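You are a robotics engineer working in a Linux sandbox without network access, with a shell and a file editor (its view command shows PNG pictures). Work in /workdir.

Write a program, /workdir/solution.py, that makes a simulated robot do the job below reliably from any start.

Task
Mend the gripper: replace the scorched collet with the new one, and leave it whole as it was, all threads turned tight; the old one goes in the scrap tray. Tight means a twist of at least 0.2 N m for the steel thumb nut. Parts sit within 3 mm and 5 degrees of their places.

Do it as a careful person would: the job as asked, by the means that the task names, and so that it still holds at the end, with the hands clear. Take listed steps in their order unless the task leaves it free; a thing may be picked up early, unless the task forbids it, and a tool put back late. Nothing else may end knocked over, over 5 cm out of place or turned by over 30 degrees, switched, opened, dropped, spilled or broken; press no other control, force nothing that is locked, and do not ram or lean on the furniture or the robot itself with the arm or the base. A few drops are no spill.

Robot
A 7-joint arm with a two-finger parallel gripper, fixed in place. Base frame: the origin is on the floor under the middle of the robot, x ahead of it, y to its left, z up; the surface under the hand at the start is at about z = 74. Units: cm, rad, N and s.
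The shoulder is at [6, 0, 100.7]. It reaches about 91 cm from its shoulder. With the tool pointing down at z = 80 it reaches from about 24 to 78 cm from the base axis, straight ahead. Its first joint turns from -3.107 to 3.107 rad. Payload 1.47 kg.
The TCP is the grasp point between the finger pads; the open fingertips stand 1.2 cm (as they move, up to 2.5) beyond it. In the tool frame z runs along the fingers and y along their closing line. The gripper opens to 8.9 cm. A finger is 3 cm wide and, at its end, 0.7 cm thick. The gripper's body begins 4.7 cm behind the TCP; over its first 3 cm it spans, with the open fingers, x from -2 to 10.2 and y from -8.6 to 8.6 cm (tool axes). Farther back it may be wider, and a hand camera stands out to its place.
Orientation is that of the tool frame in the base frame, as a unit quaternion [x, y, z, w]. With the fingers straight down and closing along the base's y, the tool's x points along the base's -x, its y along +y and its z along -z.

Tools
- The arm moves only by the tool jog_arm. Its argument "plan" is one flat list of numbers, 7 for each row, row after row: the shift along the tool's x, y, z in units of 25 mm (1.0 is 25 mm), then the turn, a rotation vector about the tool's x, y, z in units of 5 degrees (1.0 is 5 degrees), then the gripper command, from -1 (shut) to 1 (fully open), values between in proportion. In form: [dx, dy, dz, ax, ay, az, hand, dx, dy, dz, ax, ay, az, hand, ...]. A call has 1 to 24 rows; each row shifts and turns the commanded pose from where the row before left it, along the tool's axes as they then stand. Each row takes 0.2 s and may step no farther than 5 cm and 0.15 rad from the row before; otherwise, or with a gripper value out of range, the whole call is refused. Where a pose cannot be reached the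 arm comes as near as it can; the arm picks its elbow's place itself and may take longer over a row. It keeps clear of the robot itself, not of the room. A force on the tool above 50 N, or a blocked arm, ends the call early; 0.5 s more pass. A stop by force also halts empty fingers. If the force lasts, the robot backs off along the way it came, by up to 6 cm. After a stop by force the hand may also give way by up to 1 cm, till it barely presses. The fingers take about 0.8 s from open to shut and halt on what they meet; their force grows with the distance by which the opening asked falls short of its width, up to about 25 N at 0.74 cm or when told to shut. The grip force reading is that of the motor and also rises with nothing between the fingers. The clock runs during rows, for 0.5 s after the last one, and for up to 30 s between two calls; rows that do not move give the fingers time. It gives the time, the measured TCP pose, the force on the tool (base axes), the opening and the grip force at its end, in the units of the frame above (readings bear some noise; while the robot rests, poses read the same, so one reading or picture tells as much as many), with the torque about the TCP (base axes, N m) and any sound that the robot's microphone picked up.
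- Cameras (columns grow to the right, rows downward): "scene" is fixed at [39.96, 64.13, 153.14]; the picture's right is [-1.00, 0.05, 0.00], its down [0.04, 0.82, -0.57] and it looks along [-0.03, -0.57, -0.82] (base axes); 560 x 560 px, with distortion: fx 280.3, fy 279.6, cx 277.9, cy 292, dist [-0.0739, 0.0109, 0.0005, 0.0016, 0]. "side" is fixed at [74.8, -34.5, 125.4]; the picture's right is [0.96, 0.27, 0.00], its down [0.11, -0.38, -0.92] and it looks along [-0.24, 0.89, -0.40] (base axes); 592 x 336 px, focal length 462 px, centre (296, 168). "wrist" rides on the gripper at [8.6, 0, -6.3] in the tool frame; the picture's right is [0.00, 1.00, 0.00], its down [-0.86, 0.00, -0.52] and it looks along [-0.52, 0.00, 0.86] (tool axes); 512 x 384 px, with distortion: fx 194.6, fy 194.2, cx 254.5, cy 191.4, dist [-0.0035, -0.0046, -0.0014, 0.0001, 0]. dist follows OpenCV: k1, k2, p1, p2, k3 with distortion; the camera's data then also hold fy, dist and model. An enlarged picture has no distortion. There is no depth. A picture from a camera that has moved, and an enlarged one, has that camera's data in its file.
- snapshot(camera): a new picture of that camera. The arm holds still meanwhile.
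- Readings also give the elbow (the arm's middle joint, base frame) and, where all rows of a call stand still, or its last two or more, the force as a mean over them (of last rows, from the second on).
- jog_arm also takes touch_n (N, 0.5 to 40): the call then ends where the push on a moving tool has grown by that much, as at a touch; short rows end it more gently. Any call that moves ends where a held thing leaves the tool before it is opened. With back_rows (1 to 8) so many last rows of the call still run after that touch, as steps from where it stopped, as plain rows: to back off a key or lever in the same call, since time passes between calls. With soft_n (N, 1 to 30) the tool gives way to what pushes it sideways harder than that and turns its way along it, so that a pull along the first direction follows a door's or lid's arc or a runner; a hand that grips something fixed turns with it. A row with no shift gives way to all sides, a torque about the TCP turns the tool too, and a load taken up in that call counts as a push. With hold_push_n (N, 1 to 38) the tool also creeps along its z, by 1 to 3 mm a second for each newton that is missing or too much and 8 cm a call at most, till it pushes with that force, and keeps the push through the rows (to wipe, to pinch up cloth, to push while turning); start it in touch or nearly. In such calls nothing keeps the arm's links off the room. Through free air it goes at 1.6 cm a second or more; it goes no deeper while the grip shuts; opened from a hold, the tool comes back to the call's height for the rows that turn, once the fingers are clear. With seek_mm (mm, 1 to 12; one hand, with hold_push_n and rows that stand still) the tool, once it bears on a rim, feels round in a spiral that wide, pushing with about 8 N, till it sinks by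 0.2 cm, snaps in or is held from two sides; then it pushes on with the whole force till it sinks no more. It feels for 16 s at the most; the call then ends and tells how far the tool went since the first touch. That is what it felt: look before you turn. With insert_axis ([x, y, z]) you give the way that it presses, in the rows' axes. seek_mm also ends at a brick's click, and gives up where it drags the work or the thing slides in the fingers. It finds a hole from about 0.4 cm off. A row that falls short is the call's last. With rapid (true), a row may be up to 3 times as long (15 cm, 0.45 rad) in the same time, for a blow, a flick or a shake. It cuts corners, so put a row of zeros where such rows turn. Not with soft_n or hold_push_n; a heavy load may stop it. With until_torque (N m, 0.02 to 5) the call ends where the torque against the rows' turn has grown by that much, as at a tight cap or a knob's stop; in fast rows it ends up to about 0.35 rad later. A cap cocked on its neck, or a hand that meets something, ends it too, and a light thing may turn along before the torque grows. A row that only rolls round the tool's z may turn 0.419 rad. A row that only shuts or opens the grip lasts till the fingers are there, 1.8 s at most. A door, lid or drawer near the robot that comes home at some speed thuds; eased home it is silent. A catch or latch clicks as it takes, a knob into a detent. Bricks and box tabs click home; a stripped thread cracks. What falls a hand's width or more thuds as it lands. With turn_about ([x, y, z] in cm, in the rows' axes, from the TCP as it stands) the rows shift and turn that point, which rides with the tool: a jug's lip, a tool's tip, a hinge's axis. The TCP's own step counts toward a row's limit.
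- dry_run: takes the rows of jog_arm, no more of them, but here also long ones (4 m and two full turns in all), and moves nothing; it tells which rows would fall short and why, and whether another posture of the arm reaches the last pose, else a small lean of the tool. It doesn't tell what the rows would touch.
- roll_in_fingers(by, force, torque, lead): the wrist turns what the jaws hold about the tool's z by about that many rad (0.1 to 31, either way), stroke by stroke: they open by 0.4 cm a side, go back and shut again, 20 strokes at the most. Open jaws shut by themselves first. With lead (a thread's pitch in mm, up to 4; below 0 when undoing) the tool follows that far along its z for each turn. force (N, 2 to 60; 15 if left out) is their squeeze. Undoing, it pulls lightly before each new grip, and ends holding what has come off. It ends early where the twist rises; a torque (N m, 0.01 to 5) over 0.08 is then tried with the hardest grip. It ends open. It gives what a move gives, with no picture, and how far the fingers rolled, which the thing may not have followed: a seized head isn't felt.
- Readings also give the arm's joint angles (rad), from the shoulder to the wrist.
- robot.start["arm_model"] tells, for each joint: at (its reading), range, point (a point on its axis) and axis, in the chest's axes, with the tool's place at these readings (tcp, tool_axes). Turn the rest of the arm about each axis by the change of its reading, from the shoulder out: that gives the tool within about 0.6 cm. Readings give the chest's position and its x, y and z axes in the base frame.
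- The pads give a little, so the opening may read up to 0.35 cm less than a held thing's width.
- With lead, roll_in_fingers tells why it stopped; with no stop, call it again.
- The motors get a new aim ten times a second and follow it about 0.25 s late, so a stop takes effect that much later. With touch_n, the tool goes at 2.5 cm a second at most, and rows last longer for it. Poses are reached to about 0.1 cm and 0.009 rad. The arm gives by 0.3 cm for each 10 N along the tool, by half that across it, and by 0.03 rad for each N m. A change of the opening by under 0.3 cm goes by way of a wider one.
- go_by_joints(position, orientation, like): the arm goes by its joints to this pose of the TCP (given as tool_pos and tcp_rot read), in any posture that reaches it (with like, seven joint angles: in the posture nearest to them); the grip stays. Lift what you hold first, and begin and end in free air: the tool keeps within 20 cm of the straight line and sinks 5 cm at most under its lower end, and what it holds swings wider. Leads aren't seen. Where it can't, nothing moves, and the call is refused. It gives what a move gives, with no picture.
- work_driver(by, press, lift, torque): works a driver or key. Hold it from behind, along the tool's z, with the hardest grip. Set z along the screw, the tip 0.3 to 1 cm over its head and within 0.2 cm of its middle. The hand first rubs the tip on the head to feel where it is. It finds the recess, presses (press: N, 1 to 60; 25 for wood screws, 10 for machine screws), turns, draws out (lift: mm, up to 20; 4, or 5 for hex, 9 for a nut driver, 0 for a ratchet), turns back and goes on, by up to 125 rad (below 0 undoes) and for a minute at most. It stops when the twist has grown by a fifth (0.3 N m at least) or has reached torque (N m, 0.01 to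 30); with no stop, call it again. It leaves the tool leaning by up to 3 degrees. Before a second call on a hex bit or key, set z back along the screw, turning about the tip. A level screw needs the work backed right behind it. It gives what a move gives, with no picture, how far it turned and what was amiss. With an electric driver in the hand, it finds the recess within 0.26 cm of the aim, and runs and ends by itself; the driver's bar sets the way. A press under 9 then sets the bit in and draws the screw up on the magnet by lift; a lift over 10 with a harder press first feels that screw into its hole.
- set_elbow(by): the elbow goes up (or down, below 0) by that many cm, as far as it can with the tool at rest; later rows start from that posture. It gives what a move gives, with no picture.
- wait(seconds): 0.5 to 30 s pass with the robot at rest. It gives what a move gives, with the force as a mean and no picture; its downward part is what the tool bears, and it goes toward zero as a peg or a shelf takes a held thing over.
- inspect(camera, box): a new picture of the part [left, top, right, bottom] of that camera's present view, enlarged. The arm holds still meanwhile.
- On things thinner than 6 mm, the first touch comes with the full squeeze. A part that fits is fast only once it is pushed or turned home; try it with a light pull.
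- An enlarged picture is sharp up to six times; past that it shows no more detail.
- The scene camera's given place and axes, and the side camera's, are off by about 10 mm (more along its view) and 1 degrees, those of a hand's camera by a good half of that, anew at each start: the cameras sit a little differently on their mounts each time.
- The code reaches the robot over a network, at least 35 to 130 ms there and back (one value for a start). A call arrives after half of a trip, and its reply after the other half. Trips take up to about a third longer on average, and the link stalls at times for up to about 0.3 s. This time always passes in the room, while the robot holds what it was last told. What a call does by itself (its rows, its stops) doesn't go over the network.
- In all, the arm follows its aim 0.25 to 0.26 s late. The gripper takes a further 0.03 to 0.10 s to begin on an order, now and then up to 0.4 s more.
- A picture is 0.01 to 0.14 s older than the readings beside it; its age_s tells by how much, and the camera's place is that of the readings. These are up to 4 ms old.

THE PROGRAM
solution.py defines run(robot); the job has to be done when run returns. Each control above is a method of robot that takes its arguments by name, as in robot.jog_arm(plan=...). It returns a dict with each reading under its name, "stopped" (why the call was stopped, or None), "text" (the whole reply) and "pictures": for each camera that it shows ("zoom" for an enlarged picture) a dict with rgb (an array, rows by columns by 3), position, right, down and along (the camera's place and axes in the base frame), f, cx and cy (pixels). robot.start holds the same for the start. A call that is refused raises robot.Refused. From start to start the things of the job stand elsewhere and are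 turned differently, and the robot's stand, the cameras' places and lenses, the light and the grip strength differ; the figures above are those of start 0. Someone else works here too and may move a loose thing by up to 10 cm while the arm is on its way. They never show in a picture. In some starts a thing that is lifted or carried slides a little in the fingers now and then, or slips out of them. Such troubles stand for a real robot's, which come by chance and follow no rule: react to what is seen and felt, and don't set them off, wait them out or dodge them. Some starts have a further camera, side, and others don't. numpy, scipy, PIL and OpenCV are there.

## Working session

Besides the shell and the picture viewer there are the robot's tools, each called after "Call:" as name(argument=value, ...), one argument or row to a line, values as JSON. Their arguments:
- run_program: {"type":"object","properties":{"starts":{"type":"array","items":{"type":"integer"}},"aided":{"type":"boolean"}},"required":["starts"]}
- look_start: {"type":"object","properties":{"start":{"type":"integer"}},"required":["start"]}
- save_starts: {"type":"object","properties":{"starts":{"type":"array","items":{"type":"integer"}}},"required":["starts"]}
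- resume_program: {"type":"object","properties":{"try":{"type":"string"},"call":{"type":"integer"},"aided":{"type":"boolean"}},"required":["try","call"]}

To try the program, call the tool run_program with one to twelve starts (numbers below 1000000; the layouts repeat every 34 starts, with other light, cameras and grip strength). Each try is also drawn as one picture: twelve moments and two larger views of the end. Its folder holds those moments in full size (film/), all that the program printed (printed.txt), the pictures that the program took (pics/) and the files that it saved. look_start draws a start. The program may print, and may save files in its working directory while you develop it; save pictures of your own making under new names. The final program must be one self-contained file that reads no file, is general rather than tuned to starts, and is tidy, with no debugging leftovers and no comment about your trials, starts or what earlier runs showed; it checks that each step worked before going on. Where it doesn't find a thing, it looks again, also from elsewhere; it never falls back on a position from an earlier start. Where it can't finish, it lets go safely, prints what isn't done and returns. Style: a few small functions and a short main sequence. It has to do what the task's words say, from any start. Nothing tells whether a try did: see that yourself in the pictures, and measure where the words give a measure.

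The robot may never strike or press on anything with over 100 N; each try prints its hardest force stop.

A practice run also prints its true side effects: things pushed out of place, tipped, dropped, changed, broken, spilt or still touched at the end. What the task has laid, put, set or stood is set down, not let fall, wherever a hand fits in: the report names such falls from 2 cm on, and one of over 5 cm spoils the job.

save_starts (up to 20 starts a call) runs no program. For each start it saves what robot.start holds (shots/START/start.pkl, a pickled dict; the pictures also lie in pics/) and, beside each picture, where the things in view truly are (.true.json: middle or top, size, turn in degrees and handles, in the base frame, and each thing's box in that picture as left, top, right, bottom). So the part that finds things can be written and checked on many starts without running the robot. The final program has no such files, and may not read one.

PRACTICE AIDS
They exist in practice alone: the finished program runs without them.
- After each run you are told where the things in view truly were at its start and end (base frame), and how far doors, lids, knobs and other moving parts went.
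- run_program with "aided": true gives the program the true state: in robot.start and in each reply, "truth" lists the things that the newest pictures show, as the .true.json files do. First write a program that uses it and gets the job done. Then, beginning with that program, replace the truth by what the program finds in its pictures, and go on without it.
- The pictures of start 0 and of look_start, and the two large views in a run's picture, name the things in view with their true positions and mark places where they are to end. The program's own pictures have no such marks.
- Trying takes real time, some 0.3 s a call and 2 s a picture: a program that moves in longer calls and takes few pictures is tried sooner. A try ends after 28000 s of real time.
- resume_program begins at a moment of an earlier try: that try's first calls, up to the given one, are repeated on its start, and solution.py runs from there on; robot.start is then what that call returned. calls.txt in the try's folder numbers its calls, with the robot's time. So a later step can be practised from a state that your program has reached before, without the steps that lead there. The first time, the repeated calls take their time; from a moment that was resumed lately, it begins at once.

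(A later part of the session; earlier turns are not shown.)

Call:
run_program(
  starts=[432,433,434,435,436,437,438,439,440,441,442,443],
)

```text
start 432: the program ran to its end; ended at 1531 s after 756 calls; force stops 0; side effects: none; picture: runs/037_start432/film.png
truly, at the start (base frame, cm): collet middle [53.1, 39.5, 81.8], turned -45.0 degrees; new collet middle [54.1, 50.2, 76.0], turned 153.0 degrees; collet middle [58.2, 34.4, 81.8], turned -45.0 degrees; collet middle [60.7, 31.9, 81.8], turned -45.0 degrees; silver keeper plate middle [56.9, 35.7, 80.6], turned -45.0 degrees; black stripper plate middle [56.9, 35.7, 83.4], turned -45.0 degrees; white spacer middle [63.1, 29.5, 82.0], turned -45.0 degrees; steel thumb nut middle [50.7, 41.9, 84.5], turned -45.0 degrees; steel thumb nut middle [63.1, 29.5, 84.5], turned -45.0 degrees; scorched collet middle [55.6, 37.0, 81.8], turned -45.0 degrees; scrap top [39.1, 58.7, 74.4], turned -53.0 degrees
truly, at the end (base frame, cm): collet middle [53.1, 39.5, 81.8], turned -45.0 degrees; new collet middle [55.7, 37.0, 81.8], turned 58.0 degrees; collet middle [58.2, 34.4, 81.8], turned -45.0 degrees; collet middle [60.7, 31.9, 81.8], turned -45.0 degrees; silver keeper plate middle [56.9, 35.8, 80.6], turned -45.0 degrees; black stripper plate middle [56.9, 35.7, 83.4], turned -45.0 degrees; white spacer middle [50.8, 41.9, 82.0], turned -85.0 degrees; white spacer middle [63.2, 29.5, 82.0], turned -6.0 degrees; steel thumb nut middle [50.7, 41.9, 84.5], turned 69.0 degrees; steel thumb nut middle [63.1, 29.5, 84.5], turned 147.0 degrees; scorched collet middle [39.2, 58.8, 76.4], turned 60.0 degrees; scrap top [39.1, 58.7, 74.4], turned -53.0 degrees; scrap tray middle [39.1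, 58.7, 75.5], turned -53.0 degrees

start 433: the program ran to its end; ended at 1420 s after 723 calls; force stops 0; side effects: none; picture: runs/037_start433/film.png
truly, at the start (base frame, cm): collet middle [56.6, 43.1, 81.8], turned -45.0 degrees; new collet middle [77.3, 27.8, 76.0], turned 88.0 degrees; collet middle [61.7, 38.0, 81.8], turned -45.0 degrees; collet middle [64.3, 35.4, 81.8], turned -45.0 degrees; silver keeper plate middle [60.5, 39.2, 80.6], turned -45.0 degrees; black stripper plate middle [60.5, 39.2, 83.4], turned -45.0 degrees; white spacer middle [66.7, 33.0, 82.0], turned -45.0 degrees; steel thumb nut middle [54.2, 45.5, 84.5], turned -45.0 degrees; steel thumb nut middle [66.7, 33.0, 84.5], turned -45.0 degrees; scorched collet middle [59.2, 40.5, 81.8], turned -45.0 degrees; scrap top [40.9, 65.0, 74.4], turned -55.0 degrees
truly, at the end (base frame, cm): collet middle [56.6, 43.1, 81.8], turned -45.0 degrees; new collet middle [59.2, 40.5, 81.8], turned -156.0 degrees; collet middle [61.7, 38.0, 81.8], turned -45.0 degrees; collet middle [64.3, 35.4, 81.8], turned -45.0 degrees; silver keeper plate middle [60.5, 39.3, 80.6], turned -45.0 degrees; black stripper plate middle [60.5, 39.3, 83.4], turned -45.0 degrees; white spacer middle [54.2, 45.5, 82.0], turned -45.0 degrees; white spacer middle [66.7, 33.1, 82.0], turned -4.0 degrees; steel thumb nut middle [54.2, 45.5, 84.5], turned -165.0 degrees; steel thumb nut middle [66.7, 33.0, 84.5], turned -114.0 degrees; scorched collet middle [41.4, 65.8, 76.4], turned -118.0 degrees; scrap top [40.9, 65.0, 74.4], turned -55.0 degrees; scrap tray middle [40.9, 65.0, 75.5], turned -55.0 degrees

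start 434: the program ran to its end; ended at 1314 s after 677 calls; force stops 0; side effects: none; picture: runs/037_start434/film.png
truly, at the start (base frame, cm): collet middle [53.1, 46.6, 81.8], turned -45.0 degrees; new collet middle [80.8, 37.4, 76.0], turned 28.0 degrees; collet middle [58.2, 41.5, 81.8], turned -45.0 degrees; collet middle [60.7, 39.0, 81.8], turned -45.0 degrees; silver keeper plate middle [56.9, 42.8, 80.6], turned -45.0 degrees; black stripper plate middle [56.9, 42.8, 83.4], turned -45.0 degrees; white spacer middle [63.1, 36.6, 82.0], turned -45.0 degrees; steel thumb nut middle [50.7, 49.0, 84.5], turned -45.0 degrees; steel thumb nut middle [63.1, 36.6, 84.5], turned -45.0 degrees; scorched collet middle [55.6, 44.1, 81.8], turned -45.0 degrees; scrap top [43.0, 61.6, 74.4], turned -71.0 degrees
truly, at the end (base frame, cm): collet middle [53.1, 46.6, 81.8], turned -45.0 degrees; new collet middle [55.7, 44.0, 81.8], turned -44.0 degrees; collet middle [58.2, 41.5, 81.8], turned -45.0 degrees; collet middle [60.7, 39.0, 81.8], turned -45.0 degrees; silver keeper plate middle [56.9, 42.8, 80.6], turned -45.0 degrees; black stripper plate middle [57.0, 42.8, 83.4], turned -45.0 degrees; white spacer middle [63.2, 36.6, 82.0], turned -45.0 degrees; steel thumb nut middle [50.7, 49.0, 84.5], turned -44.0 degrees; steel thumb nut middle [63.1, 36.6, 84.5], turned -115.0 degrees; scorched collet middle [43.1, 61.8, 76.4], turned 59.0 degrees; scrap top [43.0, 61.6, 74.4], turned -71.0 degrees; scrap tray middle [43.0, 61.6, 75.5], turned -71.0 degrees

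start 435: the program ran to its end; ended at 1313 s after 697 calls; force stops 0; side effects: none; picture: runs/037_start435/film.png
truly, at the start (base frame, cm): collet middle [60.5, -14.6, 81.8], turned -90.0 degrees; new collet middle [46.4, -36.1, 76.0], turned 3.0 degrees; collet middle [60.5, -21.8, 81.8], turned -90.0 degrees; collet middle [60.5, -25.4, 81.8], turned -90.0 degrees; silver keeper plate middle [60.5, -20.0, 80.6], turned -90.0 degrees; black stripper plate middle [60.5, -20.0, 83.4], turned -90.0 degrees; white spacer middle [60.5, -11.2, 82.0], turned -90.0 degrees; white spacer middle [60.5, -28.8, 82.0], turned -90.0 degrees; steel thumb nut middle [60.5, -11.2, 84.5], turned -90.0 degrees; steel thumb nut middle [60.5, -28.8, 84.5], turned -90.0 degrees; scorched collet middle [60.5, -18.2, 81.8], turned -90.0 degrees; scrap top [68.8, 10.8, 74.4], turned -103.0 degrees; scrap tray middle [68.8, 10.8, 75.5], turned -103.0 degrees
truly, at the end (base frame, cm): collet middle [60.5, -14.6, 81.8], turned -90.0 degrees; new collet middle [60.5, -18.2, 81.8], turned -45.0 degrees; collet middle [60.5, -21.8, 81.8], turned -90.0 degrees; collet middle [60.5, -25.4, 81.8], turned -90.0 degrees; silver keeper plate middle [60.6, -20.0, 80.6], turned -90.0 degrees; black stripper plate middle [60.6, -20.0, 83.4], turned -90.0 degrees; white spacer middle [60.5, -11.2, 82.0], turned -90.0 degrees; white spacer middle [60.5, -28.7, 82.0], turned -90.0 degrees; steel thumb nut middle [60.5, -11.2, 84.5], turned -91.0 degrees; steel thumb nut middle [60.5, -28.8, 84.5], turned -161.0 degrees; scorched collet middle [68.7, 10.9, 76.4], turned 10.0 degrees; scrap top [68.8, 10.8, 74.4], turned -103.0 degrees; scrap tray middle [68.8, 10.8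, 75.5], turned -103.0 degrees

start 436: the program ran to its end; ended at 520 s after 253 calls; force stops 0; side effects: none; picture: runs/037_start436/film.png
truly, at the start (base frame, cm): collet middle [60.2, 39.5, 81.8], turned -45.0 degrees; new collet middle [56.0, 32.1, 76.0], turned 13.0 degrees; collet middle [65.3, 34.4, 81.8], turned -45.0 degrees; collet middle [67.8, 31.9, 81.8], turned -45.0 degrees; silver keeper plate middle [64.0, 35.7, 80.6], turned -45.0 degrees; black stripper plate middle [64.0, 35.7, 83.4], turned -45.0 degrees; white spacer middle [70.2, 29.5, 82.0], turned -45.0 degrees; steel thumb nut middle [57.8, 41.9, 84.5], turned -45.0 degrees; steel thumb nut middle [70.2, 29.5, 84.5], turned -45.0 degrees; scorched collet middle [62.7, 37.0, 81.8], turned -45.0 degrees; scrap top [41.0, 52.2, 74.4], turned -51.0 degrees; scrap tray middle [41.0, 52.2, 75.5], turned -51.0 degrees
truly, at the end (base frame, cm): collet middle [60.2, 39.5, 81.8], turned -45.0 degrees; new collet middle [56.0, 32.1, 76.0], turned 13.0 degrees; collet middle [65.3, 34.4, 81.8], turned -45.0 degrees; collet middle [67.8, 31.9, 81.8], turned -45.0 degrees; silver keeper plate middle [64.0, 35.7, 80.6], turned -45.0 degrees; black stripper plate middle [64.0, 35.7, 83.4], turned -45.0 degrees; white spacer middle [70.2, 29.5, 82.0], turned -45.0 degrees; steel thumb nut middle [57.8, 41.9, 84.5], turned -45.0 degrees; steel thumb nut middle [57.9, 36.9, 76.3], turned -109.0 degrees; scorched collet middle [62.7, 37.0, 81.8], turned -45.0 degrees; scrap top [41.0, 52.2, 74.4], turned -51.0 degrees; scrap tray middle [41.0, 52.2, 75.5], turned -51.0 degrees
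Stopped: the thumb nut couldn't be moved. Not done: take apart, change collet, put together, tighten nuts, check.

start 437: the program ran to its end; ended at 1366 s after 687 calls; force stops 0; side effects: none; picture: runs/037_start437/film.png
truly, at the start (base frame, cm): collet middle [53.1, 46.6, 81.8], turned -45.0 degrees; new collet middle [73.1, 38.1, 76.0], turned 30.0 degrees; collet middle [58.2, 41.5, 81.8], turned -45.0 degrees; collet middle [60.7, 39.0, 81.8], turned -45.0 degrees; silver keeper plate middle [56.9, 42.8, 80.6], turned -45.0 degrees; black stripper plate middle [56.9, 42.8, 83.4], turned -45.0 degrees; white spacer middle [50.7, 49.0, 82.0], turned -45.0 degrees; white spacer middle [63.1, 36.6, 82.0], turned -45.0 degrees; steel thumb nut middle [50.7, 49.0, 84.5], turned -45.0 degrees; steel thumb nut middle [63.1, 36.6, 84.5], turned -45.0 degrees; scorched collet middle [55.6, 44.1, 81.8], turned -45.0 degrees; scrap top [45.3, 63.8, 74.4], turned -73.0 degrees
truly, at the end (base frame, cm): collet middle [53.1, 46.6, 81.8], turned -45.0 degrees; new collet middle [55.7, 44.0, 81.8], turned 129.0 degrees; collet middle [58.2, 41.5, 81.8], turned -45.0 degrees; collet middle [60.7, 39.0, 81.8], turned -45.0 degrees; silver keeper plate middle [56.9, 42.8, 80.6], turned -45.0 degrees; black stripper plate middle [56.9, 42.8, 83.4], turned -45.0 degrees; white spacer middle [50.7, 49.0, 82.0], turned -45.0 degrees; white spacer middle [63.2, 36.6, 82.0], turned -44.0 degrees; steel thumb nut middle [50.7, 49.0, 84.5], turned -163.0 degrees; steel thumb nut middle [63.1, 36.6, 84.5], turned -106.0 degrees; scorched collet middle [45.7, 64.4, 76.4], turned -122.0 degrees; scrap top [45.3, 63.8, 74.4], turned -73.0 degrees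; scrap tray middle [45.3, 63.8, 75.5], turned -73.0 degrees

start 438: the program ran to its end; ended at 1285 s after 665 calls; force stops 0; side effects: none; picture: runs/037_start438/film.png
truly, at the start (base frame, cm): collet middle [53.1, 46.6, 81.8], turned -45.0 degrees; new collet middle [35.6, 41.2, 76.0], turned -51.0 degrees; collet middle [58.2, 41.5, 81.8], turned -45.0 degrees; collet middle [60.7, 39.0, 81.8], turned -45.0 degrees; silver keeper plate middle [56.9, 42.8, 80.6], turned -45.0 degrees; black stripper plate middle [56.9, 42.8, 83.4], turned -45.0 degrees; white spacer middle [50.7, 49.0, 82.0], turned -45.0 degrees; white spacer middle [63.1, 36.6, 82.0], turned -45.0 degrees; steel thumb nut middle [50.7, 49.0, 84.5], turned -45.0 degrees; steel thumb nut middle [63.1, 36.6, 84.5], turned -45.0 degrees; scorched collet middle [55.6, 44.1, 81.8], turned -45.0 degrees; scrap top [34.6, 62.4, 74.4], turned -42.0 degrees
truly, at the end (base frame, cm): collet middle [53.1, 46.6, 81.8], turned -45.0 degrees; new collet middle [55.7, 44.0, 81.8], turned 30.0 degrees; collet middle [58.2, 41.5, 81.8], turned -45.0 degrees; collet middle [60.7, 38.9, 81.8], turned -45.0 degrees; silver keeper plate middle [56.9, 42.8, 80.6], turned -45.0 degrees; black stripper plate middle [56.9, 42.9, 83.4], turned -45.0 degrees; white spacer middle [50.7, 49.0, 82.0], turned -44.0 degrees; white spacer middle [63.1, 36.6, 82.0], turned -45.0 degrees; steel thumb nut middle [50.7, 49.0, 84.5], turned -46.0 degrees; steel thumb nut middle [63.1, 36.6, 84.5], turned -120.0 degrees; scorched collet middle [34.7, 62.4, 76.4], turned -115.0 degrees; scrap top [34.6, 62.4, 74.4], turned -42.0 degrees; scrap tray middle [34.6, 62.4, 75.5], turned -42.0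 degrees

start 439: the program ran to its end; ended at 1226 s after 642 calls; force stops 0; side effects: none; picture: runs/037_start439/film.png
truly, at the start (base frame, cm): collet middle [53.1, 39.5, 81.8], turned -45.0 degrees; new collet middle [40.9, 38.2, 76.0], turned -100.0 degrees; collet middle [58.2, 34.4, 81.8], turned -45.0 degrees; collet middle [60.7, 31.9, 81.8], turned -45.0 degrees; silver keeper plate middle [56.9, 35.7, 80.6], turned -45.0 degrees; black stripper plate middle [56.9, 35.7, 83.4], turned -45.0 degrees; white spacer middle [50.7, 41.9, 82.0], turned -45.0 degrees; steel thumb nut middle [50.7, 41.9, 84.5], turned -45.0 degrees; steel thumb nut middle [63.1, 29.5, 84.5], turned -45.0 degrees; scorched collet middle [55.6, 37.0, 81.8], turned -45.0 degrees; scrap top [32.2, 54.7, 74.4], turned -27.0 degrees
truly, at the end (base frame, cm): collet middle [53.1, 39.5, 81.8], turned -45.0 degrees; new collet middle [55.7, 37.0, 81.8], turned -12.0 degrees; collet middle [58.2, 34.4, 81.8], turned -45.0 degrees; collet middle [60.8, 31.9, 81.8], turned -45.0 degrees; silver keeper plate middle [57.0, 35.7, 80.6], turned -45.0 degrees; black stripper plate middle [57.0, 35.7, 83.4], turned -45.0 degrees; white spacer middle [50.7, 42.0, 82.0], turned -45.0 degrees; steel thumb nut middle [50.7, 41.9, 84.5], turned -47.0 degrees; steel thumb nut middle [63.1, 29.5, 84.5], turned -118.0 degrees; scorched collet middle [32.2, 54.7, 76.4], turned -116.0 degrees; scrap top [32.2, 54.7, 74.4], turned -27.0 degrees; scrap tray middle [32.2, 54.7, 75.5], turned -27.0 degrees

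start 440: the program ran to its end; ended at 1414 s after 725 calls; force stops 0; side effects: none; picture: runs/037_start440/film.png
truly, at the start (base frame, cm): collet middle [60.2, 32.5, 81.8], turned -45.0 degrees; new collet middle [80.3, 16.1, 76.0], turned -144.0 degrees; collet middle [65.3, 27.4, 81.8], turned -45.0 degrees; collet middle [67.8, 24.8, 81.8], turned -45.0 degrees; silver keeper plate middle [64.0, 28.6, 80.6], turned -45.0 degrees; black stripper plate middle [64.0, 28.6, 83.4], turned -45.0 degrees; white spacer middle [57.8, 34.9, 82.0], turned -45.0 degrees; steel thumb nut middle [57.8, 34.9, 84.5], turned -45.0 degrees; steel thumb nut middle [70.2, 22.4, 84.5], turned -45.0 degrees; scorched collet middle [62.7, 29.9, 81.8], turned -45.0 degrees; scrap top [42.4, 51.6, 74.4], turned -61.0 degrees
truly, at the end (base frame, cm): collet middle [60.2, 32.5, 81.8], turned -45.0 degrees; new collet middle [62.8, 29.9, 81.8], turned 158.0 degrees; collet middle [65.3, 27.4, 81.8], turned -45.0 degrees; collet middle [67.8, 24.8, 81.8], turned -45.0 degrees; silver keeper plate middle [64.0, 28.6, 80.6], turned -45.0 degrees; black stripper plate middle [64.1, 28.7, 83.4], turned -45.0 degrees; white spacer middle [57.8, 34.8, 82.0], turned -45.0 degrees; steel thumb nut middle [57.8, 34.9, 84.5], turned -137.0 degrees; steel thumb nut middle [70.2, 22.4, 84.5], turned -136.0 degrees; scorched collet middle [42.4, 51.6, 76.4], turned 67.0 degrees; scrap top [42.4, 51.6, 74.4], turned -61.0 degrees; scrap tray middle [42.4, 51.6, 75.5], turned -61.0 degrees

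start 441: the program ran to its end; ended at 1289 s after 661 calls; force stops 0; side effects: none; picture: runs/037_start441/film.png
truly, at the start (base frame, cm): collet middle [60.2, 32.5, 81.8], turned -45.0 degrees; new collet middle [73.7, 29.7, 76.0], turned -1.0 degrees; collet middle [65.3, 27.4, 81.8], turned -45.0 degrees; collet middle [67.8, 24.8, 81.8], turned -45.0 degrees; silver keeper plate middle [64.0, 28.6, 80.6], turned -45.0 degrees; black stripper plate middle [64.0, 28.6, 83.4], turned -45.0 degrees; white spacer middle [57.8, 34.9, 82.0], turned -45.0 degrees; white spacer middle [70.2, 22.4, 82.0], turned -45.0 degrees; steel thumb nut middle [57.8, 34.9, 84.5], turned -45.0 degrees; steel thumb nut middle [70.2, 22.4, 84.5], turned -45.0 degrees; scorched collet middle [62.7, 29.9, 81.8], turned -45.0 degrees; scrap top [55.3, 53.7, 74.4], turned -44.0 degrees
truly, at the end (base frame, cm): collet middle [60.2, 32.5, 81.8], turned -45.0 degrees; new collet middle [62.8, 29.9, 81.8], turned -76.0 degrees; collet middle [65.3, 27.4, 81.8], turned -45.0 degrees; collet middle [67.8, 24.8, 81.8], turned -45.0 degrees; silver keeper plate middle [64.0, 28.7, 80.6], turned -45.0 degrees; black stripper plate middle [64.1, 28.6, 83.4], turned -45.0 degrees; white spacer middle [57.8, 34.9, 82.0], turned -45.0 degrees; white spacer middle [70.3, 22.5, 82.0], turned -45.0 degrees; steel thumb nut middle [57.8, 34.9, 84.5], turned -46.0 degrees; steel thumb nut middle [70.2, 22.4, 84.5], turned -116.0 degrees; scorched collet middle [55.5, 53.8, 76.4], turned 47.0 degrees; scrap top [55.3, 53.7, 74.4], turned -44.0 degrees; scrap tray middle [55.3, 53.7, 75.5], turned -44.0 degrees

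start 442: the program ran to its end; ended at 1311 s after 672 calls; force stops 0; side effects: none; picture: runs/037_start442/film.png
truly, at the start (base frame, cm): collet middle [60.2, 32.5, 81.8], turned -45.0 degrees; new collet middle [75.6, 43.0, 76.0], turned -157.0 degrees; collet middle [65.3, 27.4, 81.8], turned -45.0 degrees; collet middle [67.8, 24.8, 81.8], turned -45.0 degrees; silver keeper plate middle [64.0, 28.6, 80.6], turned -45.0 degrees; black stripper plate middle [64.0, 28.6, 83.4], turned -45.0 degrees; white spacer middle [57.8, 34.9, 82.0], turned -45.0 degrees; steel thumb nut middle [57.8, 34.9, 84.5], turned -45.0 degrees; steel thumb nut middle [70.2, 22.4, 84.5], turned -45.0 degrees; scorched collet middle [62.7, 29.9, 81.8], turned -45.0 degrees; scrap top [42.1, 46.1, 74.4], turned -74.0 degrees; scrap tray middle [42.1, 46.1, 75.5], turned -74.0 degrees
truly, at the end (base frame, cm): collet middle [60.2, 32.5, 81.8], turned -45.0 degrees; new collet middle [62.8, 29.9, 81.8], turned 124.0 degrees; collet middle [65.3, 27.4, 81.8], turned -45.0 degrees; collet middle [67.8, 24.8, 81.8], turned -45.0 degrees; silver keeper plate middle [64.1, 28.6, 80.6], turned -45.0 degrees; black stripper plate middle [64.0, 28.7, 83.4], turned -45.0 degrees; white spacer middle [57.8, 34.8, 82.0], turned -45.0 degrees; steel thumb nut middle [57.8, 34.9, 84.5], turned -57.0 degrees; steel thumb nut middle [70.2, 22.4, 84.5], turned -113.0 degrees; scorched collet middle [42.2, 46.1, 76.4], turned 52.0 degrees; scrap top [42.1, 46.1, 74.4], turned -74.0 degrees; scrap tray middle [42.1, 46.1, 75.5], turned -74.0 degrees

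start 443: the program ran to its end; ended at 1407 s after 727 calls; force stops 0; side effects: none; picture: runs/037_start443/film.png
truly, at the start (base frame, cm): collet middle [60.5, -9.6, 81.8], turned -90.0 degrees; new collet middle [71.0, -11.0, 76.0], turned 139.0 degrees; collet middle [60.5, -16.8, 81.8], turned -90.0 degrees; collet middle [60.5, -20.4, 81.8], turned -90.0 degrees; silver keeper plate middle [60.5, -15.0, 80.6], turned -90.0 degrees; black stripper plate middle [60.5, -15.0, 83.4], turned -90.0 degrees; white spacer middle [60.5, -6.2, 82.0], turned -90.0 degrees; white spacer middle [60.5, -23.8, 82.0], turned -90.0 degrees; steel thumb nut middle [60.5, -6.2, 84.5], turned -90.0 degrees; steel thumb nut middle [60.5, -23.8, 84.5], turned -90.0 degrees; scorched collet middle [60.5, -13.2, 81.8], turned -90.0 degrees; scrap top [62.1, 6.3, 74.4], turned -100.0 degrees
truly, at the end (base frame, cm): collet middle [60.5, -9.6, 81.8], turned -90.0 degrees; new collet middle [60.6, -13.2, 81.8], turned 75.0 degrees; collet middle [60.5, -16.8, 81.8], turned -90.0 degrees; collet middle [60.5, -20.4, 81.8], turned -90.0 degrees; silver keeper plate middle [60.5, -14.9, 80.6], turned -90.0 degrees; black stripper plate middle [60.6, -15.0, 83.4], turned -90.0 degrees; white spacer middle [60.4, -6.2, 82.0], turned -90.0 degrees; white spacer middle [60.5, -23.8, 82.0], turned -90.0 degrees; steel thumb nut middle [60.5, -6.2, 84.5], turned -98.0 degrees; steel thumb nut middle [60.5, -23.8, 84.5], turned -171.0 degrees; scorched collet middle [62.1, 6.3, 76.4], turned 6.0 degrees; scrap top [62.1, 6.3, 74.4], turned -100.0 degrees; scrap tray middle [62.1, 6.3, 75.5], turned -100.0 degrees; leaflet middle [90.4, -14.4, 87.3], turned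 -80.0 degrees
```

View /workdir/runs/037_start436/film.png

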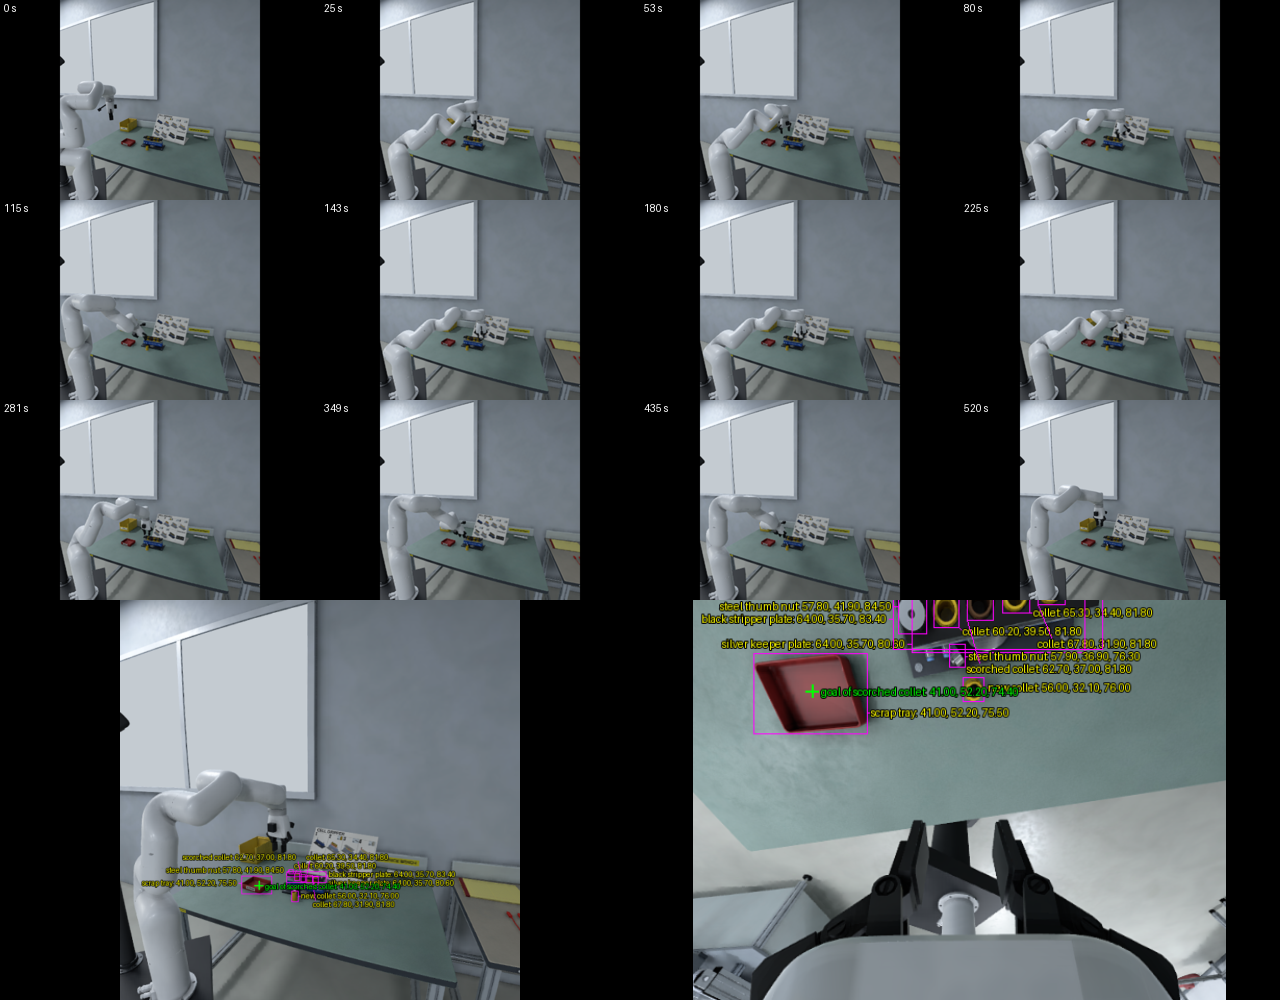

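```bash
cd /workdir && cat w/mont.py; ls runs/037_start436/pics | grep png | wc -l; ls runs/037_start436/pics | grep png | tr '\n' ' '; sed -n 60,150p runs/037_start436/calls.txt | cut -c1-200; for d in runs/037_*; do echo $d $(cat $d/printed.txt); done
```

```text
import sys,glob,os,json,cv2,numpy as np
r,a,b=sys.argv[1],int(sys.argv[2]),int(sys.argv[3])
T={int(l.split()[0]):l.split()[1] for l in open(r+'/calls.txt')}
fs=sorted((int(os.path.basename(f).split('_')[0]),f) for f in glob.glob(r+'/pics/*_zoom.png'))
ims=[]
for n,f in fs:
    if a<=n<=b:
        im=cv2.resize(cv2.imread(f),(400,300)); j=json.load(open(f[:-3]+'json'))
        cv2.putText(im,'%d %ss %s'%(n,T.get(n-1),np.round(j['position'])),(4,16),0,0.5,(0,0,255),1); ims.append(im)
while len(ims)%4: ims.append(ims[0]*0)
cv2.imwrite('/workdir/w/m.png',np.vstack([np.hstack(ims[i:i+4]) for i in range(0,len(ims),4)]))
39
000_scene.png 000_side.png 000_wrist.png 006_zoom.png 009_zoom.png 011_zoom.png 014_zoom.png 016_zoom.png 019_zoom.png 023_zoom.png 026_zoom.png 028_zoom.png 032_zoom.png 044_zoom.png 051_zoom.png 057_zoom.png 061_zoom.png 064_zoom.png 066_zoom.png 068_zoom.png 076_zoom.png 079_zoom.png 154_zoom.png 156_zoom.png 158_zoom.png 166_zoom.png 174_zoom.png 183_zoom.png 191_zoom.png 199_zoom.png 207_zoom.png 214_zoom.png 222_zoom.png 230_zoom.png 238_zoom.png 246_zoom.png 258_zoom.png 273_zoom.png 285_zoom.png 60 128.6 s jog_arm
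61 128.7 s inspect
62 130.4 s jog_arm
63 136.0 s jog_arm
64 137.0 s jog_arm
65 138.4 s jog_arm
66 140.7 s jog_arm
67 142.2 s jog_arm
68 143.4 s jog_arm
69 144.4 s jog_arm
70 145.9 s jog_arm
71 149.1 s jog_arm
72 150.7 s jog_arm
73 151.9 s jog_arm
74 155.4 s jog_arm
75 156.4 s jog_arm
76 157.5 s jog_arm
77 158.9 s jog_arm
78 162.2 s jog_arm
79 163.7 s jog_arm
80 165.0 s jog_arm
81 169.2 s jog_arm
82 170.8 s jog_arm
83 174.1 s jog_arm
84 175.3 s jog_arm
85 176.6 s jog_arm
86 179.8 s jog_arm
87 180.9 s jog_arm
88 181.9 s jog_arm
89 183.0 s jog_arm
90 184.1 s jog_arm
91 185.1 s jog_arm
92 186.6 s jog_arm
93 189.8 s jog_arm
94 191.4 s jog_arm
95 193.1 s jog_arm
96 196.5 s jog_arm
97 197.9 s jog_arm
98 201.2 s jog_arm
99 203.1 s jog_arm
100 204.3 s jog_arm
101 207.7 s jog_arm
102 209.2 s jog_arm
103 212.4 s jog_arm
104 214.2 s jog_arm
105 215.4 s jog_arm
106 218.8 s jog_arm
107 220.1 s jog_arm
108 223.3 s jog_arm
109 225.0 s jog_arm
110 226.3 s jog_arm
111 229.7 s jog_arm
112 230.8 s jog_arm
113 232.3 s jog_arm
114 235.6 s jog_arm
115 237.9 s jog_arm
116 239.7 s jog_arm
117 240.6 s jog_arm
118 242.4 s jog_arm
119 243.3 s jog_arm
120 244.5 s jog_arm
121 245.6 s jog_arm
122 251.0 s jog_arm
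123 251.8 s jog_arm
124 252.0 s inspect
125 254.2 s jog_arm
126 254.4 s inspect
127 263.7 s jog_arm
128 263.8 s inspect
129 265.9 s jog_arm
130 267.6 s jog_arm
131 271.3 s jog_arm
132 272.3 s jog_arm
133 275.8 s jog_arm
134 277.8 s jog_arm
135 278.0 s inspect
136 279.8 s jog_arm
137 281.4 s jog_arm
138 284.3 s jog_arm
139 285.3 s jog_arm
140 287.8 s jog_arm
141 289.8 s jog_arm
142 289.9 s inspect
143 291.7 s jog_arm
144 297.1 s jog_arm
145 300.1 s jog_arm
146 301.1 s jog_arm
147 303.6 s jog_arm
148 309.0 s jog_arm
149 310.1 s jog_arm
150 310.2 s inspect
runs/037_start432
runs/037_start433
runs/037_start434
runs/037_start435
runs/037_start436 Stopped: the thumb nut couldn't be moved. Not done: take apart, change collet, put together, tighten nuts, check.
runs/037_start437
runs/037_start438
runs/037_start439
runs/037_start440
runs/037_start441
runs/037_start442
runs/037_start443
```

```bash
cd /workdir && python3 w/mont.py runs/037_start436 150 290
```

```text
(no output)
```

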